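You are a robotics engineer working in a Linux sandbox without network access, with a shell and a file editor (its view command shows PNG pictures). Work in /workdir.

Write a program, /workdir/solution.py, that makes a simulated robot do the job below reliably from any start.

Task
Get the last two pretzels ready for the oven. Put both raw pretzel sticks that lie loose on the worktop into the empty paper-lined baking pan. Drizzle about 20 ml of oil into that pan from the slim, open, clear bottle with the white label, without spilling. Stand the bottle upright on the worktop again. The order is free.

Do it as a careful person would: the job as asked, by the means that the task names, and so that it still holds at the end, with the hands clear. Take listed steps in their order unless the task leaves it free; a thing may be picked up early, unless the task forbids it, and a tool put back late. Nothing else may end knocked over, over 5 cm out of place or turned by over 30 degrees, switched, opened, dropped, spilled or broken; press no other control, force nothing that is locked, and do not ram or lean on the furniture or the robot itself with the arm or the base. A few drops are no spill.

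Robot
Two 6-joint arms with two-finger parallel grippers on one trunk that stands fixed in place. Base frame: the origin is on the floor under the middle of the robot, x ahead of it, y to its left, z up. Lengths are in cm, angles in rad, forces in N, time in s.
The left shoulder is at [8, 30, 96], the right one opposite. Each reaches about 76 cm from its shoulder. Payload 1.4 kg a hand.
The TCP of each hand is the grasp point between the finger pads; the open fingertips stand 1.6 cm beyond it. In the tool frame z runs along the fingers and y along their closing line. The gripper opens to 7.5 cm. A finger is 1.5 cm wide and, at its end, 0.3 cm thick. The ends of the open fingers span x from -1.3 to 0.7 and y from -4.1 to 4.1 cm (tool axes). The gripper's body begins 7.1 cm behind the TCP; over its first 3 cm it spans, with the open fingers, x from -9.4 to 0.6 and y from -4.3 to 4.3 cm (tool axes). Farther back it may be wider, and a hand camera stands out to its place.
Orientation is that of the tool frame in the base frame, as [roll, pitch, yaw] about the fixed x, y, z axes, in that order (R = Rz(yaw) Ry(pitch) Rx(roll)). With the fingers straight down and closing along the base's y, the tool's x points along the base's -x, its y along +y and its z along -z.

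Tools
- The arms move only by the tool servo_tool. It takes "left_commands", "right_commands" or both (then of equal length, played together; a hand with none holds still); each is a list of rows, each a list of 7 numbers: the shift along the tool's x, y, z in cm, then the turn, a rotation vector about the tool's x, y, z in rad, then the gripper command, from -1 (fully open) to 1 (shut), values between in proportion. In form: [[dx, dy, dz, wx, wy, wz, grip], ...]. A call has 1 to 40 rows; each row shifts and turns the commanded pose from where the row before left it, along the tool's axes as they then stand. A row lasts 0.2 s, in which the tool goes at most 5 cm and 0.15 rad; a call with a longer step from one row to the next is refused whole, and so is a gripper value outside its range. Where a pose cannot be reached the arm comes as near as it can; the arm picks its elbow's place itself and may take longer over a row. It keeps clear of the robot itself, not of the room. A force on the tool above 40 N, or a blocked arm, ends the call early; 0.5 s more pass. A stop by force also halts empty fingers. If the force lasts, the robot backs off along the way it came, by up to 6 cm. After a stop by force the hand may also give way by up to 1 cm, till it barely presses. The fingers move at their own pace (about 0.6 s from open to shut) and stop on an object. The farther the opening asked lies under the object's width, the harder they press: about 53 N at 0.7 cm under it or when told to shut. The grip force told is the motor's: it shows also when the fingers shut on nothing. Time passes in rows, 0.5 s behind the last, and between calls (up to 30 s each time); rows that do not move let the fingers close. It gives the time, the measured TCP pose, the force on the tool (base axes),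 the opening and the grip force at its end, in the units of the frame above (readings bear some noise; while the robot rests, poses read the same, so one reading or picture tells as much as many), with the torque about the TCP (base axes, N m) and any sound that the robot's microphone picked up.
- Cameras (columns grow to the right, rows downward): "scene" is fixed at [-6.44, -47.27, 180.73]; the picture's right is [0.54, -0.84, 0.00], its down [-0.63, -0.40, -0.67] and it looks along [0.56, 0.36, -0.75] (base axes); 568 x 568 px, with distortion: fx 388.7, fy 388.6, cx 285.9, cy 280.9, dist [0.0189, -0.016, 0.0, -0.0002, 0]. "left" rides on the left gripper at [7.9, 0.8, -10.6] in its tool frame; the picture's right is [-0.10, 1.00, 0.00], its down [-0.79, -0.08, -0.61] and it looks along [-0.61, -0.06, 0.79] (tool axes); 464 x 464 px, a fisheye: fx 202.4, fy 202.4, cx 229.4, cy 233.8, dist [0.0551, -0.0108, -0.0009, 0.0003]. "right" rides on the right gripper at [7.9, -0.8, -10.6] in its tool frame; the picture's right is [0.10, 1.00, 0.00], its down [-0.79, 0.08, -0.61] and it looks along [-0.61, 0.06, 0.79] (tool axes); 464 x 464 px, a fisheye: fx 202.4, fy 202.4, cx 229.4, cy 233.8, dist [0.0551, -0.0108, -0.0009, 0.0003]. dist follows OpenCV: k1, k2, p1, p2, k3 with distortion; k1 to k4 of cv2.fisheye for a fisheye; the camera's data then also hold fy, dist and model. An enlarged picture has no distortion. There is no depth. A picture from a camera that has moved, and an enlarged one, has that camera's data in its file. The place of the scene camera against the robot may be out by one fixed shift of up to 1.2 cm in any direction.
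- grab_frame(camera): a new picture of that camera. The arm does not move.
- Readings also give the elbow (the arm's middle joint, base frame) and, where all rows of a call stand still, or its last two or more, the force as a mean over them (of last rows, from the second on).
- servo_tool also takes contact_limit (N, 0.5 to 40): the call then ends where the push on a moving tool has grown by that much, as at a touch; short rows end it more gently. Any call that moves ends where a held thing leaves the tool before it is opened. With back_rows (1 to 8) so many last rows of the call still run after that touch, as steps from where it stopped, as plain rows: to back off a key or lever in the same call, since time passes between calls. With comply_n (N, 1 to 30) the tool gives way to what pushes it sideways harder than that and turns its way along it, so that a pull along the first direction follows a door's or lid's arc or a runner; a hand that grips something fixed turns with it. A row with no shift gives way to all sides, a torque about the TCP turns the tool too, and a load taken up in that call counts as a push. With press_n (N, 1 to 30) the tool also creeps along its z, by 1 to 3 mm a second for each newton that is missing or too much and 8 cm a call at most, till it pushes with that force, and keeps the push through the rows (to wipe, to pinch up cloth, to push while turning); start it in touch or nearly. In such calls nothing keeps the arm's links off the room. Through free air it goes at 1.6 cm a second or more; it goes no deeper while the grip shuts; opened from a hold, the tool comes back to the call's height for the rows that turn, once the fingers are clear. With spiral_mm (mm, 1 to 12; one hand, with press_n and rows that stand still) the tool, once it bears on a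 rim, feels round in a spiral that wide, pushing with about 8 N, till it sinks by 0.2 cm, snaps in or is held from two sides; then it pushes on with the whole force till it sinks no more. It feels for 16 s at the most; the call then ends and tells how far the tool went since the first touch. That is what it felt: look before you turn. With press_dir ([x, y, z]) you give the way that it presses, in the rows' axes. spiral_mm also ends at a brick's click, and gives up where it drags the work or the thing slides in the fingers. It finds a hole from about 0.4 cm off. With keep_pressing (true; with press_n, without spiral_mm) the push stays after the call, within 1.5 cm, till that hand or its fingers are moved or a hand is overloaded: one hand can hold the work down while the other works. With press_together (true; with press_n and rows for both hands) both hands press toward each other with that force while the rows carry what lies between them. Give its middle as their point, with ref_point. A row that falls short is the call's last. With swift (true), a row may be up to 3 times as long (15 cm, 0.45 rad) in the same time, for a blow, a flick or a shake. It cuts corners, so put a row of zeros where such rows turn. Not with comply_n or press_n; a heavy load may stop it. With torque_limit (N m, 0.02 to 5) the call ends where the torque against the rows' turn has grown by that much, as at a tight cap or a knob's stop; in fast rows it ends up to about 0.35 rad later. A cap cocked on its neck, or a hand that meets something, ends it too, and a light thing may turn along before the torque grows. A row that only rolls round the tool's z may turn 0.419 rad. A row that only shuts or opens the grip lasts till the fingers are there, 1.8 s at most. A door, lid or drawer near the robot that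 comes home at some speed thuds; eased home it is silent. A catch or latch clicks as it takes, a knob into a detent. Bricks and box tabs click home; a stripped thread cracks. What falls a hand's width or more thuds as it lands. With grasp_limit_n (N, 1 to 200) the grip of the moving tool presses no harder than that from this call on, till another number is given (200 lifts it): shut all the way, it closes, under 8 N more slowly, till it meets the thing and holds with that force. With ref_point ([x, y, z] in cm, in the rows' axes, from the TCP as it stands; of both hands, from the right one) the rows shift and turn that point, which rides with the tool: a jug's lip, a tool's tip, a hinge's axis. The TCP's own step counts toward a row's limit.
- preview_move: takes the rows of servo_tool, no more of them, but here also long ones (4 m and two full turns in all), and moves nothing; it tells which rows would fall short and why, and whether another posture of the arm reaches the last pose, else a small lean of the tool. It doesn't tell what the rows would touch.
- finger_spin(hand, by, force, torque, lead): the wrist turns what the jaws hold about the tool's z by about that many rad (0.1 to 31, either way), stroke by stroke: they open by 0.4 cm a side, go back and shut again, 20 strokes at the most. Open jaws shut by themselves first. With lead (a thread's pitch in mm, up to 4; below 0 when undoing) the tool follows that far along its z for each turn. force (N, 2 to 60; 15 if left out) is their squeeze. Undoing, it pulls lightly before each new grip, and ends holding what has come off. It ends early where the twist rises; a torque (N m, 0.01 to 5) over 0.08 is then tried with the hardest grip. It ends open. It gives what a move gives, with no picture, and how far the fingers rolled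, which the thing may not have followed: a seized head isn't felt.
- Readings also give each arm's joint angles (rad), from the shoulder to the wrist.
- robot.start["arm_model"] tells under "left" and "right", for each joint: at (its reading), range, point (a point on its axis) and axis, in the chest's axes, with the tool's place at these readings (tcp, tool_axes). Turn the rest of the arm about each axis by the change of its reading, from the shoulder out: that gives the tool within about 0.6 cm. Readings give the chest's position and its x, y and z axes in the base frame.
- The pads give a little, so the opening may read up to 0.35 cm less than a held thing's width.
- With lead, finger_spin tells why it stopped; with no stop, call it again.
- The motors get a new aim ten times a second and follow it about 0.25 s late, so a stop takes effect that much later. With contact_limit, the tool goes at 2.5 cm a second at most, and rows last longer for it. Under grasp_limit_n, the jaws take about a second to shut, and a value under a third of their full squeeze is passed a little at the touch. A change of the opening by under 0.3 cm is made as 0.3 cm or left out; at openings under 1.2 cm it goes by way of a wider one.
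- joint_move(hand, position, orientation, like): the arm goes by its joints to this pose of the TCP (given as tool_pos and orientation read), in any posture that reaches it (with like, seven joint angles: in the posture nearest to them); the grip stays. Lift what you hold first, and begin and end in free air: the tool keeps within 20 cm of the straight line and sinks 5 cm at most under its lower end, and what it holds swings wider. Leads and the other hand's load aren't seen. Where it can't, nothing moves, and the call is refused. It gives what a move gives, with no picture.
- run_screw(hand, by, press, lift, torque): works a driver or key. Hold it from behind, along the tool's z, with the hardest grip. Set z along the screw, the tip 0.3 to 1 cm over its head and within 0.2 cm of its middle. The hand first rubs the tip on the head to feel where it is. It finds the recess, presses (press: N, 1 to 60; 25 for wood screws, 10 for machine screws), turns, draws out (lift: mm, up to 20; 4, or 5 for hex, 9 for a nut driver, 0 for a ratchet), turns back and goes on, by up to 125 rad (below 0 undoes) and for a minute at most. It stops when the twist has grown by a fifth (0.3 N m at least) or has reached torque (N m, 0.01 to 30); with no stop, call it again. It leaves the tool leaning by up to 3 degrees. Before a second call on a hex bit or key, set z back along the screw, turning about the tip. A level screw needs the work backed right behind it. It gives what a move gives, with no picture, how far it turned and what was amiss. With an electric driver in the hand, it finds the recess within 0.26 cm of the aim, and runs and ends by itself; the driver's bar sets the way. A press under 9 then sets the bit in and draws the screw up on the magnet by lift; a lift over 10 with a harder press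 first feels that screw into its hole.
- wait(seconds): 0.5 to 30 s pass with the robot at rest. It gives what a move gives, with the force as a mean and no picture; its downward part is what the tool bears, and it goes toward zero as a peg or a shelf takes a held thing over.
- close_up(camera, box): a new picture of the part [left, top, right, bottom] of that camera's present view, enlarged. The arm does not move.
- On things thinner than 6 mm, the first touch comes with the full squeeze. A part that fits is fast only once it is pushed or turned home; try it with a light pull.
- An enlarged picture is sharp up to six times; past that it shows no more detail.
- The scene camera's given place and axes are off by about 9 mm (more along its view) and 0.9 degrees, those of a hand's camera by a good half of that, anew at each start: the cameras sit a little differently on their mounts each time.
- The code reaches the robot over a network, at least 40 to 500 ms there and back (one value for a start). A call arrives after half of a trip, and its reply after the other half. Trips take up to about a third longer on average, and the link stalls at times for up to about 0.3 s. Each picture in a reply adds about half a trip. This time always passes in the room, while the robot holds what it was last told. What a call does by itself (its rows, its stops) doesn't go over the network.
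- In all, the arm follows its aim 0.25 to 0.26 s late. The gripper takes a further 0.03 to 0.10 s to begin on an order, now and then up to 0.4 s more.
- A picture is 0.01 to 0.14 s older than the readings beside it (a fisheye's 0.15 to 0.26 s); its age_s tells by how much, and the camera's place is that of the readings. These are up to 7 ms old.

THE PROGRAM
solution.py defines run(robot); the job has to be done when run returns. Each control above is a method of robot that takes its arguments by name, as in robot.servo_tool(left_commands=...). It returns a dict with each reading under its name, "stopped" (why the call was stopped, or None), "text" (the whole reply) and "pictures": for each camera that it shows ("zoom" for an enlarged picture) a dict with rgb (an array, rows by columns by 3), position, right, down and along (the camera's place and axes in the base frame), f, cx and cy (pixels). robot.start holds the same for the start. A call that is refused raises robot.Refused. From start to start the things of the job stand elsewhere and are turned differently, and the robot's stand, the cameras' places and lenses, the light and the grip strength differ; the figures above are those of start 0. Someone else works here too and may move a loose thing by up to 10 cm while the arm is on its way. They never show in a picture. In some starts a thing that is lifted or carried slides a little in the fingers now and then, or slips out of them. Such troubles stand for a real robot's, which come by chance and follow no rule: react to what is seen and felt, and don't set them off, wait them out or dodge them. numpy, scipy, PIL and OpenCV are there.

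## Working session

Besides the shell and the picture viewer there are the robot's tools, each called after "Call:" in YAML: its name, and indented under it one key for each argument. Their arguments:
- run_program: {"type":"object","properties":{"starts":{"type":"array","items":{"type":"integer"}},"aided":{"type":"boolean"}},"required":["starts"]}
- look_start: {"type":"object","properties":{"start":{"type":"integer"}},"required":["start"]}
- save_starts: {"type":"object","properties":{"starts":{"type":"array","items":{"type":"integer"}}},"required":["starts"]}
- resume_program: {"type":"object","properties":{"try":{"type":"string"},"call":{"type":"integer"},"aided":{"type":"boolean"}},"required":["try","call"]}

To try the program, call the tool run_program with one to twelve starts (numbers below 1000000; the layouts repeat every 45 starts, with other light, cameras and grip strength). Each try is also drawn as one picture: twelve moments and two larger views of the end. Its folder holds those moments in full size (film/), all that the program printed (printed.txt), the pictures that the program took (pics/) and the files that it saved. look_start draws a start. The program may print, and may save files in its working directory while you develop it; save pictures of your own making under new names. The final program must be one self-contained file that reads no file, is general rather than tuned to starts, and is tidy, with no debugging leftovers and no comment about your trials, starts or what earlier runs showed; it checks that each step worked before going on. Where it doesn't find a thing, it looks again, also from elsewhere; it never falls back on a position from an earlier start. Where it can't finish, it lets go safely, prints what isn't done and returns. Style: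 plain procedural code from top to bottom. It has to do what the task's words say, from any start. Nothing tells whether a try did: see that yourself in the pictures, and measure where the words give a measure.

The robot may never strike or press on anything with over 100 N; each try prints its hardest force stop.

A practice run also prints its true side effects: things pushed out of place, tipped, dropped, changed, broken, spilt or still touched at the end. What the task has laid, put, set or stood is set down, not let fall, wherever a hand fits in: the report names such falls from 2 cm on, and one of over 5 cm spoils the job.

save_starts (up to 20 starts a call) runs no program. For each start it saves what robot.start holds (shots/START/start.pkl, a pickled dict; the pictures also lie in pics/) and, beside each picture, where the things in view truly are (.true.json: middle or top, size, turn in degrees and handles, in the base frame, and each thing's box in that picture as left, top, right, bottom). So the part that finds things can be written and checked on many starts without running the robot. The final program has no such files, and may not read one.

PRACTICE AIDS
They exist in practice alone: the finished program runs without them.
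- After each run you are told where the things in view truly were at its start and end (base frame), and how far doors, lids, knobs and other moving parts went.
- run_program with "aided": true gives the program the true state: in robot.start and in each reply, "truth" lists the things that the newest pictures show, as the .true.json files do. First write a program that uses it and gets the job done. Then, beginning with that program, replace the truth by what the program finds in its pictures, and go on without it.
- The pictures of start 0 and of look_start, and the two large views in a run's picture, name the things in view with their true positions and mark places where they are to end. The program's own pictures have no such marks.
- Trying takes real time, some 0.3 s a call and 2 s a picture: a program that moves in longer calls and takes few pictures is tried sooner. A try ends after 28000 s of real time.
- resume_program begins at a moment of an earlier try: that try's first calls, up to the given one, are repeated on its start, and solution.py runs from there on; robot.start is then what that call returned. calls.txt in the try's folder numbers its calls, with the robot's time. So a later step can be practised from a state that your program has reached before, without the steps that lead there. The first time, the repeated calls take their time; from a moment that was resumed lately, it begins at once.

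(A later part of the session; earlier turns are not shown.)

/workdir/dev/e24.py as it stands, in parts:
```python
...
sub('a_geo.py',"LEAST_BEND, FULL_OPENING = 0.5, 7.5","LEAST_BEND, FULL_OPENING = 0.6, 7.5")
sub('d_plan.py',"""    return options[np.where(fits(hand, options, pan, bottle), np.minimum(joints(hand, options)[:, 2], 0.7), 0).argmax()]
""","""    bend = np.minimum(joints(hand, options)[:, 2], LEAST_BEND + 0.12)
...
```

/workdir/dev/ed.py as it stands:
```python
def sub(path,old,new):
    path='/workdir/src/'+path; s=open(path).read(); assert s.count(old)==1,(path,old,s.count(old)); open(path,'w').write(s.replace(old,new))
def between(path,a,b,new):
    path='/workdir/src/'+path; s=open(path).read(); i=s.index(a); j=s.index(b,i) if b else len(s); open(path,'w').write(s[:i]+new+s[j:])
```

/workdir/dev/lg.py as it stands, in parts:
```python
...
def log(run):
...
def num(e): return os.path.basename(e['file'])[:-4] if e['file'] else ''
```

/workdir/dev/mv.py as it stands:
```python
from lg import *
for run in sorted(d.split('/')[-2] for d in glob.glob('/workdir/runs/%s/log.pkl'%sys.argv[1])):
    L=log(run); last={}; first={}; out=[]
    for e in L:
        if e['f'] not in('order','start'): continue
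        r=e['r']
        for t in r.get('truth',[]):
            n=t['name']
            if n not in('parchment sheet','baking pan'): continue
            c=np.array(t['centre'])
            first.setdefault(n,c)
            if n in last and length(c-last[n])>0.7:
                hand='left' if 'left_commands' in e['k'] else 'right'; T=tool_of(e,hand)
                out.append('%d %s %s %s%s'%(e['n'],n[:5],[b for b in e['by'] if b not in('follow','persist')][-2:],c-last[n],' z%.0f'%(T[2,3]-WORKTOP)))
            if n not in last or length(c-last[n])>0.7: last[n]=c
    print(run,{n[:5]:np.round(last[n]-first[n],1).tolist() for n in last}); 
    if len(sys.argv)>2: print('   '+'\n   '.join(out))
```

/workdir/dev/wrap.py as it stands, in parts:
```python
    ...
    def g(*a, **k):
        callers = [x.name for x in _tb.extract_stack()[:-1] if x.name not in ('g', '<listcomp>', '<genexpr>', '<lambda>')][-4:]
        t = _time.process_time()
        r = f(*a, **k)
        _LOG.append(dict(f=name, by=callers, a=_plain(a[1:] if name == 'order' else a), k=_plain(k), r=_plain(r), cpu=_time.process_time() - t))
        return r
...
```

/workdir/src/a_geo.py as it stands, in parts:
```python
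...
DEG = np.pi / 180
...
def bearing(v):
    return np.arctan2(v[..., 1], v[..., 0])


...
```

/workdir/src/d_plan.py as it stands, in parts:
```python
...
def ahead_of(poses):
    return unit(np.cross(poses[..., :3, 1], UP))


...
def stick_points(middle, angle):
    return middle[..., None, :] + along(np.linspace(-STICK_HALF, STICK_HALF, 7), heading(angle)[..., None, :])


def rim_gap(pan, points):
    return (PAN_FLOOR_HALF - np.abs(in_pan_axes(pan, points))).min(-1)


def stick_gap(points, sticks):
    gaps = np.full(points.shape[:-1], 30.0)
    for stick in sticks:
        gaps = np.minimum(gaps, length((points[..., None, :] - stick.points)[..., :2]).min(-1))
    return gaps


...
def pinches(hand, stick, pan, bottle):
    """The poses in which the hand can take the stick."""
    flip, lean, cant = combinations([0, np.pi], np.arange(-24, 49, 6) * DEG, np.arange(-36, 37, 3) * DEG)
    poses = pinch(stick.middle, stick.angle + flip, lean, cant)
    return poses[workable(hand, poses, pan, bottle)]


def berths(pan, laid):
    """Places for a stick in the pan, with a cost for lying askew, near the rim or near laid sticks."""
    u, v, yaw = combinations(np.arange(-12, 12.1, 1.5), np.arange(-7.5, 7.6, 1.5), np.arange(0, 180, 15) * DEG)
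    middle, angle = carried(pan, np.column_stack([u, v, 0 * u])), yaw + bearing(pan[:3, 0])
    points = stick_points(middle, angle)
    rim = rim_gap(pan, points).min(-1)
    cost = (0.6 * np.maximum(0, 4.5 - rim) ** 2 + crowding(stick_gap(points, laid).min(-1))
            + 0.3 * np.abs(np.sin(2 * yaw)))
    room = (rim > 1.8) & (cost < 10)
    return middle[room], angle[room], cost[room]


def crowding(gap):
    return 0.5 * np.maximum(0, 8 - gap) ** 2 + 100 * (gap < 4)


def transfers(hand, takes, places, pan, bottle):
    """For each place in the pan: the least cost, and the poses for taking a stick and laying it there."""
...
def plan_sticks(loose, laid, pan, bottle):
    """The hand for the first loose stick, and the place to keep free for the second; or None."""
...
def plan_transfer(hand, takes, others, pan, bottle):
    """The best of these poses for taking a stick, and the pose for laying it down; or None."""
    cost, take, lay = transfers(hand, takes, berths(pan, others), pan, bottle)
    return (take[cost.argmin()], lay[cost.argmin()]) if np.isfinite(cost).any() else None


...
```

View /tmp/m.png

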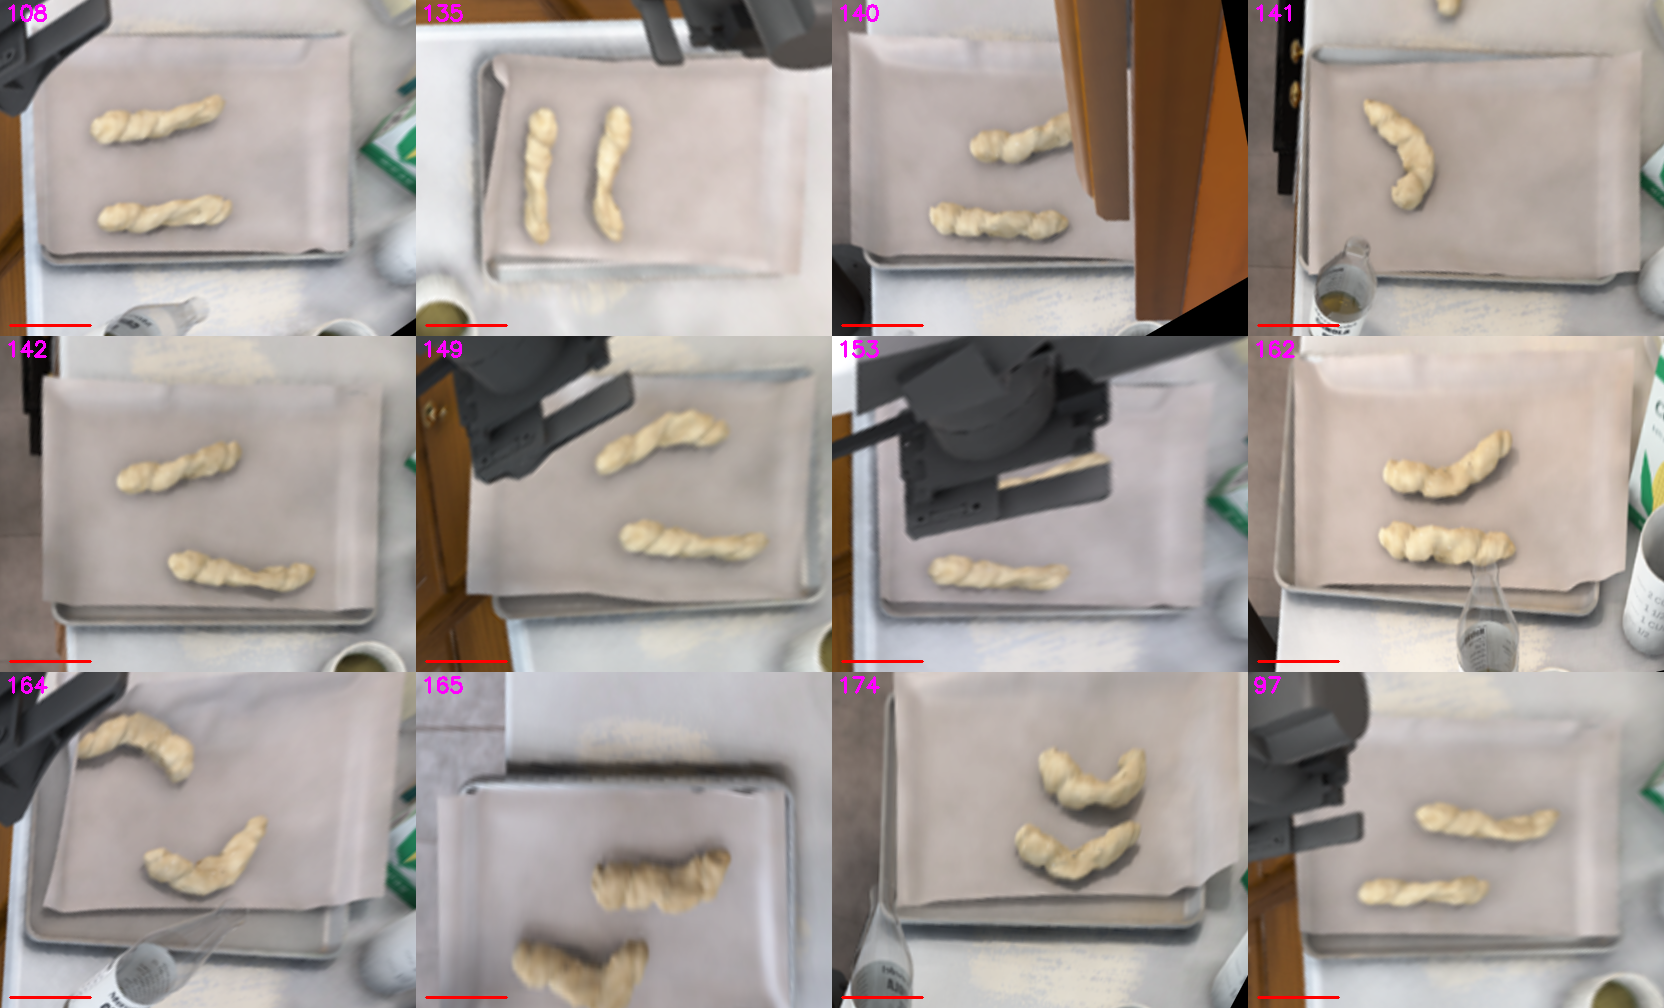

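```bash
cd /workdir/dev; cat > w2.py <<'E'
from lg import *
L=log(sys.argv[1]); lo,hi=int(sys.argv[2]),int(sys.argv[3])
def S(s): return '%s a%.0f odd%.1f A%.0f'%(s.middle[:2],s.angle/DEG,s.odd,s.area)
for e in L:
    if not lo<=e['n']<=hi: continue
    f,r,a=e['f'],e['r'],e['a']
    if f=='survey': print(e['n'],'survey pan',a[0].pan[:2,3],'%.0f'%(bearing(a[0].pan[:3,0])/DEG),'bottle',a[0].bottle)
    if f=='find_dough' and len(sys.argv)>4: print('   ',num(e),[S(s) for s in r])
    if f=='loose_sticks': print('  loose',[S(s) for s in r],'laid',len(a[0].laid))
    if f=='plan_sticks': print('  plan',r and r[0])
    if f=='plan_transfer': print('  transfer',len(a[1]),r and (r[0][:3,3],r[1][:3,3]))
    if f=='line_up': print('  line',r is not None)
E
python3 w2.py 031_start141 0 70 v | cut -c1-260 | head -60
```

```text
5 survey pan [ 62.3 -13. ] 2 bottle None
    004_right ['[40.9  7.9] a104 odd3.0 A40', '[48.3  6.2] a-84 odd2.9 A40', '[ 64.3 -51.3] a103 odd5.4 A41', '[71.5  1.1] a-143 odd28.6 A10', '[79.9  5.3] a-165 odd11.3 A43', '[ 84.  -14.5] a-168 odd35.9 A35', '[87.1 -7.9] a-165 odd161.5 A40', '[91.6  4.9] a-
    005_left ['[ 37.8 -52.6] a98 odd13.8 A18', '[ 46.5 -35.2] a-77 odd16.7 A28', '[52.5 15.5] a103 odd3.2 A75', '[63.2 13. ] a-85 odd6.0 A85']
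    006_scene ['[49.7 14.7] a101 odd0.1 A46', '[63.8 27.7] a-180 odd10.0 A62', '[59.2 12.6] a-88 odd0.3 A45', '[ 76.8 -41.1] a-123 odd47.7 A21', '[91.   9.3] a-126 odd20.9 A61', '[ 89.6 -13.2] a-137 odd62.3 A16']
  loose ['[49.7 14.7] a101 odd0.1 A46', '[59.2 12.6] a-88 odd0.3 A45'] laid 0
  plan left
  transfer 179 (array([49.8, 14. , 93.5]), array([ 49.9, -13.7,  94.2]))
    014_left ['[ 46.1 -32.3] a-66 odd15.6 A35', '[50.2 15.4] a99 odd1.8 A47', '[60.1 13. ] a-87 odd1.5 A64', '[90.6 11.8] a-59 odd16.9 A9']
    017_left ['[ 47.  -31.7] a-87 odd12.7 A15', '[50.  15.7] a99 odd2.5 A48', '[59.9 13.2] a-88 odd1.4 A62']
  line True
    017_left ['[ 47.1 -29.4] a-89 odd12.6 A14', '[49.9 16.3] a100 odd2.5 A44', '[59.6 13.7] a-87 odd1.2 A58', '[93.7 -6.6] a-86 odd14.4 A11']
    040_left ['[ 47.3 -37.3] a-83 odd23.7 A16', '[ 57.2 -14.3] a116 odd4.5 A89']
35 survey pan [ 62.4 -13.1] 2 bottle [ 45.5 -33.6  91.8]
    043_right ['[ 48.2 -14.4] a-79 odd7.3 A42', '[ 60.4 -50.6] a100 odd22.4 A9', '[78.5  5. ] a-162 odd6.1 A45', '[ 81.3 -14.3] a-165 odd18.4 A29', '[86.9 -6.5] a-157 odd93.3 A50', '[89.6  2.5] a-139 odd11.0 A66']
    044_left ['[ 38.5 -57. ] a96 odd10.4 A39', '[ 48.8 -38.8] a138 odd7.1 A34', '[ 60.6 -15.3] a122 odd5.0 A82', '[63.3 12.6] a-84 odd5.8 A87']
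    045_scene ['[ 55.1 -11.5] a114 odd1.4 A51', '[64.  27.8] a-179 odd9.2 A67', '[59.2 12.6] a-89 odd0.3 A45', '[ 76.8 -41.1] a-122 odd48.3 A20', '[90.9  9.3] a-123 odd22.5 A61', '[ 89.6 -13.2] a-137 odd64.1 A16']
  loose ['[59.2 12.6] a-89 odd0.3 A45'] laid 1
  plan None
42 survey pan [ 62.6 -12.7] 4 bottle [ 45.4 -33.6  91.8]
    051_right ['[ 51.  -12.7] a128 odd3.2 A57', '[50.8  6.6] a-83 odd3.5 A42', '[ 70.1 -53.9] a110 odd13.8 A22', '[75.8  2.1] a-176 odd34.7 A16', '[84.9  6.5] a-167 odd13.9 A48', '[ 88.3 -14.7] a-169 odd74.3 A33']
    052_left ['[ 43.9 -28.8] a141 odd11.9 A14', '[ 58.9 -12.8] a120 odd2.7 A80', '[63. 14.] a-86 odd4.1 A82']
    053_scene ['[ 55.1 -11.5] a114 odd1.7 A51', '[64.2 27.8] a-180 odd8.1 A67', '[59.3 12.6] a-88 odd0.3 A47', '[ 76.8 -41.1] a-124 odd48.7 A20', '[90.9  9.3] a-123 odd22.8 A61', '[ 89.6 -13.2] a-137 odd64.6 A16']
  loose ['[59.3 12.6] a-88 odd0.3 A47'] laid 1
  plan None
49 survey pan [ 62.6 -13.4] 3 bottle [ 45.2 -33.9  91.8]
    059_right ['[ 80.4 -13.2] a-163 odd15.2 A31', '[ 93.8 -74.7] a-89 odd15.3 A13']
    060_left ['[ 38.7 -63.3] a-90 odd14.6 A17', '[ 48.  -38.6] a-67 odd14.3 A35', '[ 60.6 -15.8] a122 odd4.3 A79', '[62.9 12.2] a97 odd5.5 A87']
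    061_scene ['[ 55.1 -11.5] a114 odd1.4 A51', '[64.  27.8] a-179 odd8.8 A68', '[59.3 12.6] a-89 odd0.3 A45', '[ 76.7 -41.2] a-121 odd49.0 A20', '[90.9  9.3] a-122 odd22.8 A62', '[ 89.6 -13.2] a-136 odd64.6 A16']
  loose ['[59.3 12.6] a-89 odd0.3 A45'] laid 1
  plan None
56 survey pan [ 62.5 -12.6] 3 bottle [ 46.6 -33.6  91.8]
    067_right ['[ 48.1 -12.9] a123 odd4.1 A51', '[48.5  6.1] a-86 odd2.9 A42', '[ 63.  -50.8] a101 odd10.5 A32', '[71.1  0.9] a-141 odd17.0 A14', '[79.3  5. ] a-163 odd7.0 A44', '[ 82.2 -14.7] a-166 odd21.2 A32', '[87.  -6.9] a-160 odd103.3 A44', '[90.9  3.3] 
    068_left ['[61.8 15. ] a-89 odd3.9 A79']
    070_scene ['[ 55.1 -11.5] a115 odd1.3 A51', '[63.4 27.8] a-180 odd8.2 A64', '[59.4 12.6] a-88 odd0.3 A47', '[ 76.8 -41.1] a-124 odd48.4 A20', '[90.9  9.3] a-123 odd22.6 A61', '[ 89.6 -13.2] a-137 odd63.4 A16']
  loose ['[48.5  6.1] a-86 odd2.9 A42'] laid 1
  plan right
  transfer 39 (array([48.4,  6.5, 93.8]), array([ 67.9, -13.4,  94.3]))
    078_right ['[58.8 12.6] a-86 odd2.3 A46']
  transfer 0 None
  line False
66 survey pan [ 62.4 -12.6] 3 bottle [ 45.5 -33.8  91.8]
    080_right ['[ 49.2 -13.2] a124 odd3.4 A53', '[49.4  5.8] a-85 odd3.2 A42', '[ 65.1 -51.6] a103 odd5.8 A40', '[73.   0.7] a-107 odd29.6 A10', '[80.9  4.9] a-165 odd11.6 A45', '[ 85.  -14.9] a-168 odd39.0 A36', '[88.2 -8.1] a-164 odd172.0 A36', '[92.5  2.4] 
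    082_left ['[ 34.5 -27.4] a105 odd14.7 A12', '[ 35.2 -83.4] a141 odd31.3 A13', '[ 37.1 -52.9] a-81 odd13.5 A28', '[ 48.4 -37.1] a140 odd5.2 A36', '[ 60.1 -14.9] a121 odd4.5 A82', '[63.4 12.8] a-85 odd5.3 A84']
    083_scene ['[ 55.1 -11.5] a114 odd1.5 A51', '[64.  27.8] a-180 odd8.7 A67', '[59.4 12.6] a-88 odd0.3 A47', '[ 76.8 -41.1] a-122 odd48.6 A20', '[90.9  9.3] a-123 odd22.8 A61', '[ 89.6 -13.2] a-137 odd64.2 A16']
  loose ['[ 48.4 -37.1] a140 odd5.2 A36'] laid 1
  plan None
```

```bash
cd /workdir/dev; python3 w2.py 031_start162 60 95 v | cut -c1-260 | head -30; python3 w2.py 031_start153 70 95 v | cut -c1-260 | head -30
```

```text
    078_right ['[ 62.2 -29.6] a-179 odd0.6 A38', '[ 63.8 -20.4] a-156 odd0.8 A56', '[ 63.2 -45.4] a-144 odd16.1 A13', '[92.2  0.7] a-132 odd16.3 A41']
65 survey pan [ 61.9 -21.9] 2 bottle [ 65.1 -48.1  91.8]
    080_right ['[ 60.8 -30. ] a-179 odd1.4 A40', '[ 62.7 -20.9] a-158 odd1.6 A48', '[ 60.6 -46.8] a-112 odd19.6 A10', '[ 91.9 -25.3] a-171 odd84.9 A10']
    081_left ['[ 34.3 -82.8] a-63 odd31.6 A20', '[ 35.5 -54.4] a98 odd13.6 A26', '[ 62.1 -30.9] a168 odd3.6 A50', '[ 63.6 -20.4] a-165 odd5.7 A79', '[ 65.4 -44.9] a133 odd7.3 A39', '[89.7  0.6] a170 odd7.5 A26']
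    082_scene ['[ 62.9 -19.1] a-151 odd3.4 A28', '[ 65.6 -27.6] a176 odd12.4 A14', '[ 87.  -18.6] a-98 odd35.5 A15']
  loose ['[ 65.4 -44.9] a133 odd7.3 A39'] laid 1
  plan None
72 survey pan [ 62.1 -22.2] 4 bottle [ 66.2 -48.4  91.8]
    087_right ['[ 57.6 -29.6] a-174 odd11.8 A11', '[ 64.5 -20.3] a-156 odd2.3 A45', '[ 61.3 -47.2] a-111 odd20.6 A11', '[ 67.  -29.5] a178 odd15.4 A10']
    088_left ['[ 36.8 -63.2] a-94 odd25.1 A8', '[ 61.8 -31.1] a164 odd2.2 A45', '[ 64.  -20.7] a-164 odd5.2 A78', '[ 65.8 -45.7] a130 odd7.4 A40', '[89.7  0.8] a172 odd8.9 A21', '[ 92.1 -13.4] a132 odd7.3 A25']
    089_scene ['[ 60.5 -20. ] a-175 odd7.4 A20', '[ 65.6 -27.6] a177 odd12.6 A13', '[ 87.  -18.6] a-98 odd35.9 A15']
  loose ['[ 65.8 -45.7] a130 odd7.4 A40'] laid 1
  plan None
79 survey pan [ 62.1 -21.7] 4 bottle [ 65.1 -47.7  91.8]
    095_right ['[ 60.6 -29.8] a-180 odd1.1 A34', '[ 62.3 -20.6] a-157 odd0.6 A45', '[ 60.2 -46. ] a-117 odd17.4 A11', '[ 65.1 -62.8] a97 odd15.1 A19', '[ 90.6 -25.5] a-178 odd125.3 A20', '[93.3 -0.4] a-88 odd18.6 A17']
    096_left ['[ 61.7 -29.5] a168 odd4.5 A47', '[ 63.2 -19.4] a-164 odd6.1 A75', '[ 64.7 -43.2] a132 odd8.5 A38', '[89.5  1.2] a165 odd8.0 A25']
    097_scene ['[ 62.8 -19.1] a-151 odd3.5 A29', '[ 65.7 -27.6] a175 odd11.9 A15', '[ 87.  -18.6] a-98 odd35.2 A15']
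  loose [] laid 1
83 survey pan [ 62.  -21.9] 5 bottle [ 65.1 -47.7  91.8]
    099_right ['[ 62.8 -30.1] a-178 odd2.0 A39']
    100_left ['[ 62.3 -31.4] a169 odd2.9 A50', '[ 63.9 -20.9] a-164 odd4.3 A75', '[ 66.1 -46.1] a132 odd6.0 A41', '[89.5  0.6] a168 odd9.4 A19', '[ 92.9 -13.1] a140 odd10.8 A15']
    101_scene ['[ 62.9 -19.1] a-151 odd3.6 A29', '[ 65.6 -27.7] a175 odd12.6 A13', '[ 87.  -18.6] a-98 odd35.3 A15']
  loose ['[ 66.1 -46.1] a132 odd6.0 A41'] laid 1
  plan None
90 survey pan [ 61.6 -21.6] 4 bottle [ 65.1 -47.8  91.8]
    107_right ['[ 57.6 -29.5] a-180 odd7.9 A19', '[ 63.4 -20.5] a-156 odd2.1 A48', '[ 60.9 -46.6] a-123 odd21.9 A9', '[ 65.9 -29.3] a-178 odd13.0 A14', '[88.3 -2. ] a-142 odd17.4 A13', '[ 91.6 -25.2] a-171 odd104.8 A12']
    108_left ['[ 65.9 -16.9] a173 odd7.7 A40', '[88.5  1.6] a162 odd9.7 A22']
    109_scene ['[ 62.8 -19.2] a-152 odd3.8 A28', '[ 65.6 -27.7] a176 odd12.5 A14', '[ 87.  -18.6] a-98 odd35.3 A15']
  loose [] laid 1
94 survey pan [ 61.7 -21.5] 4 bottle [ 65.1 -47.8  91.8]
73 survey pan [ 62.1 -24.5] -2 bottle [ 45.2 -49.2  91.8]
    088_right ['[ 61.  -33.2] a173 odd3.3 A60', '[ 68.7 -20.9] a-166 odd4.0 A60']
    089_left ['[ 41.  -72.7] a96 odd10.3 A31', '[ 50.6 -59.6] a115 odd7.3 A41', '[ 63.3 -41.8] a160 odd4.2 A72', '[ 68.8 -28.6] a-171 odd4.8 A81', '[ 81.5 -78.3] a103 odd5.4 A40', '[93.8 -3.8] a-74 odd17.1 A9']
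    090_scene ['[ 56.9 -33.3] a176 odd0.2 A54', '[ 69.2 -65.6] a-88 odd26.2 A14', '[ 77.3 -51.1] a-94 odd30.3 A9', '[88.3 -4.3] a109 odd21.4 A16', '[ 92.2 -25.5] a-165 odd114.3 A12', '[ 92.4 -19.3] a-135 odd232.0 A26', '[92.5 -1.7] a-87 odd15.3 A30']
  loose ['[ 63.3 -41.8] a160 odd4.2 A72'] laid 1
  plan right
  transfer 1 (array([ 63.6, -42.1,  94. ]), array([ 61.3, -21.6,  93.8]))
    098_right ['[ 64.5 -31.3] a-153 odd11.6 A16', '[ 70.  -65.2] a92 odd23.4 A20']
  line False
84 survey pan [ 62.4 -24.6] -1 bottle [ 44.6 -49.   91.8]
    100_right ['[ 61.5 -34.1] a173 odd4.2 A60', '[ 68.8 -21.8] a-166 odd5.2 A58']
    101_left ['[ 50.8 -59.1] a116 odd8.6 A45', '[ 62.4 -41.3] a165 odd5.2 A81', '[ 68.2 -27.7] a-168 odd5.2 A81', '[ 81.  -79.8] a101 odd9.5 A23']
    102_scene ['[ 69.5 -65.5] a-85 odd26.5 A13', '[ 77.2 -51. ] a-93 odd29.9 A8', '[88.3 -4.4] a117 odd18.5 A18', '[ 92.3 -25.5] a-162 odd83.1 A12', '[ 92.7 -19. ] a-136 odd193.4 A21', '[92.5 -1.7] a-87 odd14.4 A30']
  loose ['[ 62.4 -41.3] a165 odd5.2 A81'] laid 1
  plan right
  transfer 7 (array([ 63. , -41.5,  93.6]), array([ 61.5, -21.7,  93.7]))
    109_right ['[ 64.1 -31.2] a-163 odd10.4 A20', '[ 69.9 -64.9] a91 odd23.8 A21']
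  line False
94 survey pan [ 62.3 -24.1] -1 bottle [ 45.3 -49.1  91.8]
    111_right ['[ 59.4 -32.2] a173 odd1.7 A57', '[ 67.2 -20.4] a-166 odd2.3 A57', '[ 69.5 -64. ] a-77 odd14.9 A18']
    112_left ['[ 51.7 -57.3] a127 odd9.7 A51', '[ 63.6 -40.9] a163 odd6.5 A89', '[ 69.9 -28. ] a-173 odd4.4 A84', '[ 82.  -79.9] a102 odd10.7 A24']
    113_scene ['[ 57.  -33.4] a175 odd0.1 A48', '[ 63.  -21.9] a-163 odd0.2 A46', '[ 69.2 -65.6] a-87 odd26.3 A13', '[ 77.3 -51.1] a-94 odd31.9 A10', '[88.2 -4.4] a116 odd21.2 A18', '[ 92.2 -25.5] a-164 odd105.9 A12', '[ 92.2 -19.4] a-137 odd274.1 A27', '[92.5
  loose [] laid 2
```

```bash
cd /workdir/dev; python3 mv.py '031*' v 2>&1 | cut -c1-250 | head -50; cat k13.py
```

```text
031_start108 {'bakin': [0.0, 0.0, 0.0], 'parch': [-1.9, -0.1, 0.1]}
   27 parch ['move_stick', 'put_down'] [-1.9 -0.1  0.1] z4
031_start135 {'bakin': [0.0, 0.0, 0.0], 'parch': [0.0, 0.0, 0.0]}
   
031_start140 {'bakin': [0.0, 0.0, 0.0], 'parch': [-1.3, 0.2, 0.1]}
   26 parch ['move_stick', 'put_down'] [-1.3  0.2  0.1] z4
031_start141 {'bakin': [0.0, 0.0, 0.0], 'parch': [0.7, -0.9, 0.1]}
   24 parch ['move_stick', 'put_down'] [ 0.7 -0.9  0.1] z6
031_start142 {'bakin': [0.0, 0.0, 0.0], 'parch': [-1.2, 1.1, 0.1]}
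   24 parch ['move_stick', 'put_down'] [-1.2  1.1  0.1] z4
031_start149 {'bakin': [0.0, 0.0, 0.0], 'parch': [-1.4, 1.2, 0.1]}
   24 parch ['move_stick', 'put_down'] [-1.4  1.2  0.1] z4
031_start153 {'bakin': [0.0, 0.0, 0.0], 'parch': [-1.3, 0.1, 0.0]}
   26 parch ['move_stick', 'put_down'] [-1.3  0.1  0. ] z4
031_start162 {'bakin': [0.0, 0.0, 0.0], 'parch': [1.0, 1.1, 0.1]}
   24 parch ['move_stick', 'put_down'] [1.  1.1 0.1] z4
031_start164 {'bakin': [0.0, 0.0, 0.0], 'parch': [0.9, 3.8, 0.9]}
   27 parch ['move_stick', 'put_down'] [0.8 2.9 0.4] z5
   59 parch ['release_stick', 'set_opening'] [0.1 0.9 0.5] z3
031_start165 {'bakin': [0.0, 0.0, 0.0], 'parch': [-0.9, 0.6, 0.0]}
   69 parch ['move_stick', 'put_down'] [-0.9  0.6  0. ] z5
031_start174 {'bakin': [0.0, 0.0, 0.0], 'parch': [0.8, 2.9, 0.4]}
   25 parch ['move_stick', 'put_down'] [0.1 0.7 0.1] z6
   55 parch ['move_stick', 'put_down'] [0.7 2.2 0.3] z4
031_start97 {'bakin': [0.0, 0.0, 0.0], 'parch': [-1.4, 1.4, 0.2]}
   24 parch ['move_stick', 'put_down'] [-1.4  1.4  0.2] z4
import sys; sys.path.insert(0,'/workdir/dev')
from t10 import *
exec(parts('e','f'))
for s in range(int(sys.argv[1]),45,2):
    P,b,st=world(s); laid=[]; out=''; bad=False
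    for n,k in enumerate(st):
        pl=plan_sticks(st[n:],laid,P,b)
        if pl is None: out+=' | NONE'; bad=True; continue
        h,kept=pl; G,D=plan_transfer(h,pinches(h,k,P,b),laid+kept,P,b)
        pts=stick_points(D[:3,3],ang(D)); gap=stick_gap(pts,laid).min()
        laid.append(SimpleNamespace(points=pts))
        A,B=raised(h,G,P,b,CARRY_HEIGHT),raised(h,laying(D),P,b,CARRY_HEIGHT); ro=plan_route(h,A,B,P,b); D=shifted(D,.8*UP)
        way=np.concatenate([straight(G,A),ro,straight(B,laying(D)),timed(lambda s:laying(D,s),2.)]); ok=fits(h,way,P,b,.02)
        out+=' | %s l%.0f>%.0f c%.0f>%.0f e%.2f sw%.0f,%.0f g%.0f%s'%(h[0],lean_of(G)/DEG,lean_of(D)/DEG,np.arcsin(G[2,1])/DEG,np.arcsin(D[2,1])/DEG,joints(h,G)[2],length(turn_between(A,G))/DEG,length(turn_between(B,D))/DEG,gap,'' if ok.all() else ' BAD%d'%(~ok).sum())
        bad|=(not ok.all()) or abs(G[2,1])>.3 or joints(h,G)[2]<.7 or gap<6
    g=plan_side_grasp(b,P,laid)
    if bad or not g or length(b-arm_base(g[0]))>68: print(s,out,g and '%s d%.0f'%(g[0],length(b-arm_base(g[0]))))
```

```bash
cd /workdir/dev; python3 q1.py 031_start164 8 68 2>&1 | cut -c1-200 | head -50; cat q1.py
```

```text
8 ['sight_bottle', 'look'] 0 [ 27.5 -32.9  27.7] l50 c-0 [] [[51.2, 9.0, 0.5], [47.8, 24.1, 1.0], [46.8, 23.0, 0.5], [49.3, 8.4, 0.3]]
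9 ['make_room', 'travel'] 4 [27.1 24.8 27.8] l50 c-0 [] [[51.2, 9.0, 0.5], [47.8, 24.1, 1.0], [46.8, 23.0, 0.5], [49.3, 8.4, 0.3]]
10 ['line_up', 'travel'] 31 [43.7 18.  12.4] l55 c-18 [61.6, -12.4, 92.7] [[51.2, 9.0, 0.5], [47.8, 24.1, 1.0], [46.8, 23.0, 0.5], [49.3, 8.4, 0.3]]
11 ['line_up', 'look'] 0 [43.7 18.  12.4] l55 c-18 [61.6, -12.4, 92.7] [[51.2, 9.0, 0.5], [47.8, 24.1, 1.0], [46.8, 23.0, 0.5], [49.3, 8.4, 0.3]]
12 ['line_up', 'travel'] 7 [49.7 16.4 12.5] l42 c-41 [61.6, -12.4, 92.7] [[51.2, 9.0, 0.5], [47.8, 24.1, 1.0], [46.8, 23.0, 0.5], [49.3, 8.4, 0.3]]
13 ['line_up', 'look'] 0 [49.7 16.4 12.5] l42 c-41 [61.6, -12.4, 92.7] [[51.2, 9.0, 0.5], [47.8, 24.1, 1.0], [46.8, 23.0, 0.5], [49.3, 8.4, 0.3]]
14 ['line_up', 'glide'] 4 [45.3 14.   9.4] l35 c-33 [61.6, -12.4, 92.7] [[51.2, 9.0, 0.5], [47.8, 24.1, 1.0], [46.8, 23.0, 0.5], [49.3, 8.4, 0.3]]
15 ['line_up', 'look'] 0 [45.3 14.   9.4] l35 c-33 [61.6, -12.4, 92.7] [[51.2, 9.0, 0.5], [47.8, 24.1, 1.0], [46.8, 23.0, 0.5], [49.3, 8.4, 0.3]]
16 ['pick_stick', 'glide'] 3 [46.4 15.1  6.6] l35 c-33 [61.6, -12.4, 92.7] [[51.2, 9.0, 0.5], [47.8, 24.1, 1.0], [46.8, 23.0, 0.5], [49.3, 8.4, 0.3]]
17 ['feel_worktop', 'glide'] 1 [47.6 15.5  5.7] l36 c-33 [61.6, -12.4, 92.7] [[51.2, 9.0, 0.5], [47.8, 24.1, 1.0], [46.8, 23.0, 0.5], [49.3, 8.4, 0.3]]
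18 ['feel_worktop', 'touch_down'] 14 [49.6 16.   3.1] l37 c-34 [61.6, -12.4, 92.7] [[51.2, 9.0, 0.5], [47.8, 24.1, 1.0], [46.8, 23.0, 0.5], [49.3, 8.4, 0.3]]
19 ['pick_stick', 'glide'] 1 [49.3 16.1  3.1] l37 c-34 [61.6, -12.4, 92.7] [[51.2, 9.0, 0.5], [47.8, 24.1, 1.0], [46.8, 23.0, 0.5], [49.3, 8.4, 0.3]]
20 ['feel_worktop', 'glide'] 1 [48.6 15.7  2.6] l35 c-32 [61.6, -12.4, 92.7] [[51.2, 8.9, 0.5], [47.7, 24.1, 1.0], [46.8, 22.9, 0.5], [49.2, 8.4, 0.3]]
21 ['feel_worktop', 'touch_down'] 9 [49.  15.6  2.5] l35 c-32 [61.6, -12.4, 92.7] [[51.2, 8.9, 0.5], [47.7, 24.1, 1.0], [46.8, 22.9, 0.5], [49.2, 8.4, 0.3]]
22 ['move_stick', 'pick_stick'] 9 [49.3 15.7  2.5] l36 c-33 [61.6, -12.4, 92.7] [[51.2, 8.9, 0.3], [47.8, 24.2, 0.8], [46.8, 23.0, 0.5], [49.2, 8.4, 0.3]]
23 ['carry_stick', 'ferry'] 28 [ 57.  -18.   17.5] l44 c-5 [61.6, -12.4, 92.7] [[62.8, -15.4, 13.1], [62.2, -13.5, 12.1], [51.7, -17.4, 12.1], [52.2, -19.5, 12.1]]
24 ['check_pan', 'look'] 0 [ 57.  -18.   17.5] l44 c-5 [61.6, -12.4, 92.7] [[62.8, -15.4, 13.0], [62.2, -13.5, 12.0], [51.7, -17.5, 12.0], [52.2, -19.6, 12.0]]
25 ['check_pan', 'look'] 0 [ 57.  -18.   17.5] l44 c-5 [61.6, -12.4, 92.7] [[62.8, -15.6, 12.9], [62.2, -13.6, 11.9], [51.7, -17.5, 11.8], [52.3, -19.7, 11.8]]
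26 ['put_down', 'glide'] 5 [ 56.6 -18.6   9.4] l39 c-4 [61.6, -12.4, 92.7] [[62.1, -16.6, 4.1], [61.5, -14.7, 3.1], [51.1, -18.2, 3.8], [51.7, -20.3, 3.8]]
27 ['move_stick', 'put_down'] 8 [ 62.8 -16.8   4.9] l42 c-4 [62.4, -9.5, 93.1] [[67.5, -14.8, 1.9], [66.5, -11.0, 0.5], [54.9, -16.1, 1.1], [56.7, -18.0, 2.1]]
28 ['release_stick', 'set_opening'] 3 [ 62.8 -16.8   4.7] l42 c-4 [62.4, -9.5, 93.1] [[67.4, -15.1, 1.6], [66.9, -11.0, 0.8], [54.9, -16.5, 1.5], [56.7, -18.6, 1.6]]
29 ['release_stick', 'glide'] 4 [ 62.8 -16.6   9.4] l46 c-4 [62.4, -9.4, 93.2] [[67.7, -16.8, 1.7], [68.0, -11.9, 2.0], [55.1, -17.1, 2.0], [57.5, -19.6, 2.4]]
30 ['put_down', 'release_stick'] 10 [ 62.7 -16.4  11.5] l48 c-4 [62.4, -9.4, 93.2] [[67.8, -16.9, 1.6], [68.3, -12.0, 2.0], [55.1, -17.2, 1.9], [57.4, -19.7, 2.3]]
31 ['put_down', 'release_stick'] 3 [ 62.7 -16.4  11.1] l48 c-4 [62.4, -9.4, 93.2] [[67.8, -16.9, 1.6], [68.3, -12.0, 2.0], [55.1, -17.2, 1.9], [57.4, -19.7, 2.3]]
32 ['release_stick', 'look'] 0 [ 62.7 -16.4  11.1] l48 c-4 [62.4, -9.4, 93.2] [[67.8, -16.9, 1.6], [68.3, -12.0, 2.0], [55.1, -17.2, 1.9], [57.4, -19.7, 2.3]]
33 ['release_stick', 'glide'] 1 [ 62.3 -16.6  12. ] l48 c-4 [62.4, -9.4, 93.2] [[67.8, -16.9, 1.6], [68.3, -12.0, 2.0], [55.1, -17.2, 1.9], [57.4, -19.7, 2.3]]
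34 ['move_stick', 'look'] 0 [ 62.3 -16.6  12. ] l48 c-4 [62.4, -9.4, 93.2] [[67.8, -16.9, 1.6], [68.3, -12.0, 2.0], [55.1, -17.2, 1.9], [57.4, -19.7, 2.3]]
35 ['survey', 'travel'] 18 [26.1 21.4 27.6] l50 c0 [] [[59.5, 6.4, 1.1], [59.5, 20.7, 0.8], [58.0, 21.6, 0.8], [58.2, 7.0, 0.2]]
36 ['survey', 'look'] 0 [ 27.6 -27.1  28.4] l51 c-0 [] [[67.8, -16.9, 1.6], [68.3, -12.0, 2.0], [55.1, -17.2, 1.9], [57.4, -19.7, 2.3]]
37 ['survey', 'look'] 0 [ 27.6 -27.1  28.4] l51 c-0 [] [[67.8, -16.9, 1.6], [68.3, -12.0, 2.0], [55.1, -17.2, 1.9], [57.4, -19.7, 2.3]]
38 ['survey', 'look'] 0 [ 27.6 -27.1  28.4] l51 c-0 [] [[67.8, -16.9, 1.6], [68.3, -12.0, 2.0], [55.1, -17.2, 1.9], [57.4, -19.7, 2.3]]
39 ['face_bottle', 'travel'] 4 [ 27.3 -33.   27.5] l50 c0 [] [[67.8, -16.9, 1.6], [68.3, -12.0, 2.0], [55.1, -17.2, 1.9], [57.4, -19.7, 2.3]]
40 ['face_bottle', 'look'] 0 [ 27.3 -33.   27.5] l50 c0 [] [[67.8, -16.9, 1.6], [68.3, -12.0, 2.0], [55.1, -17.2, 1.9], [57.4, -19.7, 2.3]]
41 ['sight_bottle', 'look'] 0 [ 27.3 -33.   27.5] l50 c0 [] [[67.8, -16.9, 1.6], [68.3, -12.0, 2.0], [55.1, -17.2, 1.9], [57.4, -19.7, 2.3]]
42 ['make_room', 'travel'] 1 [ 27.8 -32.3  27.6] l50 c-0 [] [[67.8, -16.9, 1.6], [68.3, -12.0, 2.0], [55.1, -17.2, 1.9], [57.4, -19.7, 2.3]]
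43 ['line_up', 'travel'] 19 [57.3 14.  12.6] l44 c21 [62.4, -9.4, 93.2] [[59.5, 6.4, 1.1], [59.5, 20.7, 0.8], [58.0, 21.6, 0.8], [58.2, 7.0, 0.2]]
44 ['line_up', 'look'] 0 [ 27.9 -32.3  27.6] l50 c-0 [62.4, -9.4, 93.2] [[67.8, -16.9, 1.6], [68.3, -12.0, 2.0], [55.1, -17.2, 1.9], [57.4, -19.7, 2.3]]
45 ['line_up', 'glide'] 2 [59.4 14.8 11. ] l46 c26 [62.4, -9.4, 93.2] [[59.5, 6.4, 1.1], [59.5, 20.7, 0.8], [58.0, 21.6, 0.8], [58.2, 7.0, 0.2]]
46 ['line_up', 'look'] 0 [ 27.9 -32.3  27.6] l50 c-0 [62.4, -9.4, 93.2] [[67.8, -16.9, 1.6], [68.3, -12.0, 2.0], [55.1, -17.2, 1.9], [57.4, -19.7, 2.3]]
47 ['pick_stick', 'glide'] 4 [58.4 15.   7.1] l43 c14 [62.4, -9.4, 93.2] [[59.5, 6.4, 1.1], [59.5, 20.7, 0.8], [58.0, 21.6, 0.8], [58.2, 7.0, 0.2]]
48 ['feel_worktop', 'glide'] 2 [58.3 15.   4. ] l42 c12 [62.4, -9.4, 93.2] [[59.5, 6.4, 1.1], [59.5, 20.7, 0.8], [58.0, 21.6, 0.8], [58.2, 7.0, 0.2]]
49 ['feel_worktop', 'touch_down'] 14 [58.9 14.9  1.8] l42 c12 [62.4, -9.4, 93.2] [[59.5, 6.4, 1.1], [59.5, 20.7, 0.8], [58.0, 21.6, 0.8], [58.2, 6.9, 0.2]]
50 ['pick_stick', 'glide'] 1 [59.1 14.5  1.9] l42 c12 [62.4, -9.4, 93.2] [[59.5, 6.4, 1.1], [59.5, 20.7, 0.8], [58.0, 21.6, 0.8], [58.2, 6.9, 0.2]]
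51 ['feel_worktop', 'glide'] 1 [59.2 13.9  2.1] l42 c12 [62.4, -9.4, 93.2] [[59.5, 6.4, 1.1], [59.5, 20.7, 0.8], [58.0, 21.6, 0.9], [58.2, 7.0, 0.2]]
52 ['feel_worktop', 'touch_down'] 9 [59.4 13.8  1.6] l42 c12 [62.4, -9.4, 93.2] [[59.4, 6.4, 1.1], [59.4, 20.7, 0.9], [58.0, 21.6, 0.9], [58.1, 7.0, 0.2]]
53 ['move_stick', 'pick_stick'] 9 [59.4 13.8  1.5] l42 c12 [62.4, -9.4, 93.2] [[59.3, 6.3, 1.1], [59.3, 20.8, 0.8], [57.8, 21.5, 0.9], [58.1, 7.0, 0.2]]
54 ['carry_stick', 'ferry'] 31 [50.3 -4.2 16.7] l45 c-24 [62.4, -9.4, 93.2] [[56.4, -7.2, 15.1], [47.3, -4.4, 12.5], [46.2, -7.6, 10.3], [56.8, -8.6, 15.4]]
55 ['check_pan', 'look'] 0 [ 27.9 -32.3  27.6] l50 c0 [62.4, -9.4, 93.2] [[56.3, -7.2, 15.0], [46.6, -4.8, 10.4], [46.2, -7.5, 10.3], [56.8, -8.5, 15.3]]
56 ['put_down', 'glide'] 4 [50.  -4.3 10.8] l41 c-22 [62.4, -9.4, 93.2] [[56.0, -7.6, 8.4], [46.1, -4.4, 4.4], [46.0, -7.1, 4.0], [56.4, -9.0, 8.6]]
57 ['put_down', 'glide'] 1 [50.  -4.2  9.9] l40 c-22 [62.1, -9.4, 93.2] [[56.3, -0.9, 1.4], [47.1, -3.2, 0.8], [45.9, -5.3, 2.3], [59.6, -7.1, 1.6]]
from lg import *
L=log(sys.argv[1]); lo,hi=int(sys.argv[2]),int(sys.argv[3])
for e in L:
    if e['f']=='order' and lo<=e['n']<=hi:
        k,r=e['k'],e['r']; hand='left' if 'left_commands' in k else 'right'; T=tool_of(e,hand)
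        P=[t for t in r.get('truth',[]) if t['name']=='parchment sheet']; S=[t for t in r.get('truth',[]) if t['name']=='pretzel stick']
        s=''
        if S:
            t=min(S,key=lambda t:length(T[:3,3]-t['centre'])); c=np.array(t['corners'])-[0,0,WORKTOP]; s=str(c.round(1).tolist())
        print(e['n'],[b for b in e['by'] if b not in('follow','persist')][-2:],len(k.get(hand+'_commands',[])),T[:3,3]-[0,0,WORKTOP],'l%.0f c%.0f'%(lean_of(T)/DEG,np.arcsin(T[2,1])/DEG),P and P[0]['centre'],s)
```

```bash
cd /workdir/dev; python3 - <<'E'
from ed import *
sub('d_plan.py','''    rim = rim_gap(pan, points).min(-1)
    cost = (0.6 * np.maximum(0, 4.5 - rim) ** 2 + crowding(stick_gap(points, laid).min(-1))
            + 0.3 * np.abs(np.sin(2 * yaw)))
    room = (rim > 1.8) & (cost < 10)
''','''    rim, gap = rim_gap(pan, points).min(-1), stick_gap(points, laid).min(-1)
    cost = 0.6 * np.maximum(0, 4.5 - rim) ** 2 + crowding(gap) + 0.3 * np.abs(np.sin(2 * yaw))
    room = (rim > 1.2) & (gap > 1.5) & (stick_gap(middle, laid) > 4)
''')
sub('d_plan.py','''    return 0.5 * np.maximum(0, 8 - gap) ** 2 + 100 * (gap < 4)
''','''    return 0.5 * np.maximum(0, 8 - gap) ** 2 + 30 * np.maximum(0, 4 - gap)
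''')
E
cat > w3.py <<'E'
from lg import *
import time
for run in sys.argv[1:]:
  for e in log(run):
    if e['f']=='plan_sticks' and e['n']<60:
        loose,laid,P,b=e['a']; t=time.process_time(); pl=plan_sticks(loose,laid,P,b); t=time.process_time()-t
        o='%s %d %.1fs (was %.1f) '%(run,e['n'],t,e['cpu'])
        if pl:
            h,kept=pl; tk=pinches(h,loose[0],P,b); G,D=plan_transfer(h,tk,laid+kept,P,b); c=transfers(h,tk,berths(P,laid+kept),P,b)[0]
            pts=stick_points(D[:3,3],bearing(ahead_of(D)))
            o+='%s lay %s a%.0f cost %.1f n%d gap %.1f rim %.1f'%(h,D[:2,3],bearing(ahead_of(D))/DEG,c.min(),np.isfinite(c).sum(),stick_gap(pts,laid+kept).min(),rim_gap(P,pts).min())
            if kept: o+=' kept %s %s'%(kept[0].points[0,:2],kept[0].points[-1,:2])
        print(o)
E
python3 w3.py 031_start141 031_start164 031_start174 031_start162 031_start165 2>&1 | cut -c1-200
```

```text
031_start141 8 5.2s (was 3.2) left lay [ 49.9 -13.7] a-73 cost 3.1 n27 gap 7.8 rim 3.0 kept [ 60.1 -20.7] [55.5 -5.8]
031_start141 38 0.4s (was 0.2) 
031_start141 45 0.4s (was 0.2) left lay [60.5 -4.5] a4 cost 98.8 n1 gap 2.2 rim 3.7
031_start141 52 0.4s (was 0.2) 
031_start141 59 0.4s (was 0.2) right lay [ 67.9 -13.4] a48 cost 4.3 n190 gap 6.2 rim 5.4
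031_start164 8 5.0s (was 3.9) right lay [ 62.2 -16.7] a17 cost 1.8 n425 gap 7.8 rim 5.7 kept [62.8 -8.4] [47.6 -5. ]
031_start164 41 0.4s (was 0.2) left lay [55.7 -5.4] a-11 cost 3.5 n164 gap 8.6 rim 3.6
031_start174 8 4.5s (was 3.9) right lay [ 60.8 -22.4] a17 cost 6.5 n685 gap 8.9 rim 9.1 kept [ 53.1 -15.5] [ 68.  -10.9]
031_start174 39 0.3s (was 0.2) right lay [ 62.1 -14. ] a19 cost 2.3 n332 gap 8.1 rim 4.6
031_start162 8 4.6s (was 3.3) right lay [ 60.3 -19.3] a15 cost 4.9 n565 gap 8.9 rim 6.8 kept [ 54.8 -30. ] [ 70.4 -30. ]
031_start162 38 0.2s (was 0.1) right lay [ 61.6 -30. ] a1 cost 1.9 n182 gap 8.0 rim 4.5
031_start165 8 4.7s (was 3.2) right lay [ 52.4 -21.4] a14 cost 0.7 n823 gap 11.9 rim 5.3 kept [ 52.9 -33.6] [ 68.5 -33.8]
031_start165 18 4.6s (was 3.4) right lay [ 55.4 -33.7] a-1 cost 4.0 n530 gap 10.1 rim 4.5 kept [ 45.9 -23.6] [ 61.  -19.8]
031_start165 50 0.4s (was 0.2) right lay [ 61.4 -21.4] a13 cost 1.4 n513 gap 8.1 rim 4.8
```

```bash
cd /workdir/dev; cat > w4.py <<'E'
from lg import *
e=[e for e in log('031_start141') if e['f']=='plan_sticks'][1]
loose,laid,P,b=e['a']; print(laid[0].points[:,:2].round(0).tolist())
tk=pinches('left',loose[0],P,b); print(len(tk))
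pl=berths(P,[]); c,_,D=transfers('left',tk,pl,P,b); ok=np.isfinite(c); print(ok.sum(),len(ok))
for a in np.unique(pl[1][ok]):
    k=ok&(pl[1]==a); m=pl[0][k]; g=stick_gap(stick_points(m,pl[1][k]),laid).min(-1); gm=stick_gap(m,laid)
    print('%.0f'%(a/DEG),k.sum(),m[:,:2].min(0),m[:,:2].max(0),'best gap %.1f mid %.1f'%(g.max(),gm[g.argmax()]),m[g.argmax(),:2],'c%.1f'%c[k][g.argmax()])
E
python3 w4.py | cut -c1-400
```

```text
[[49.0, -7.0], [50.0, -7.0], [51.0, -9.0], [51.0, -8.0], [52.0, -7.0], [53.0, -11.0], [53.0, -11.0], [53.0, -11.0], [54.0, -17.0], [54.0, -9.0], [54.0, -14.0], [54.0, -9.0], [55.0, -15.0], [55.0, -11.0], [55.0, -17.0], [55.0, -12.0], [55.0, -18.0], [55.0, -13.0], [56.0, -19.0], [56.0, -14.0], [56.0, -19.0], [56.0, -14.0], [57.0, -18.0], [57.0, -13.0], [57.0, -15.0], [57.0, -16.0], [58.0, -15.0]]
109
75 1200
2 16 [ 54.6 -11.9] [60.6 -5.7] best gap 1.4 mid 7.2 [60.6 -5.7] c5.5
17 6 [54.6 -7.5] [59.1 -5.8] best gap 1.0 mid 3.9 [57.7 -7.3] c7.1
32 9 [ 53.2 -12. ] [56.3 -7.4] best gap 1.3 mid 1.6 [54.7 -7.5] c10.0
47 3 [ 51.8 -10.6] [53.3 -9. ] best gap 0.8 mid 0.8 [51.8 -9.1] c10.8
62 6 [ 50.3 -15.2] [ 52.  -10.6] best gap 1.0 mid 2.5 [ 50.4 -12.2] c9.6
77 5 [ 50.3 -12.2] [ 54.8 -10.5] best gap 0.9 mid 0.9 [ 51.8 -10.6] c10.1
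92 6 [ 50.4 -15.2] [ 53.4 -12. ] best gap 0.9 mid 3.4 [ 50.5 -13.7] c4.7
107 20 [ 50.3 -16.7] [ 59.4 -10.4] best gap 2.4 mid 3.0 [ 59.4 -11.8] c6.7
122 1 [ 51.8 -10.6] [ 51.8 -10.6] best gap 0.4 mid 0.9 [ 51.8 -10.6] c5.6
167 3 [54.6 -7.5] [56.1 -5.9] best gap 2.3 mid 3.6 [56.1 -5.9] c6.0
```

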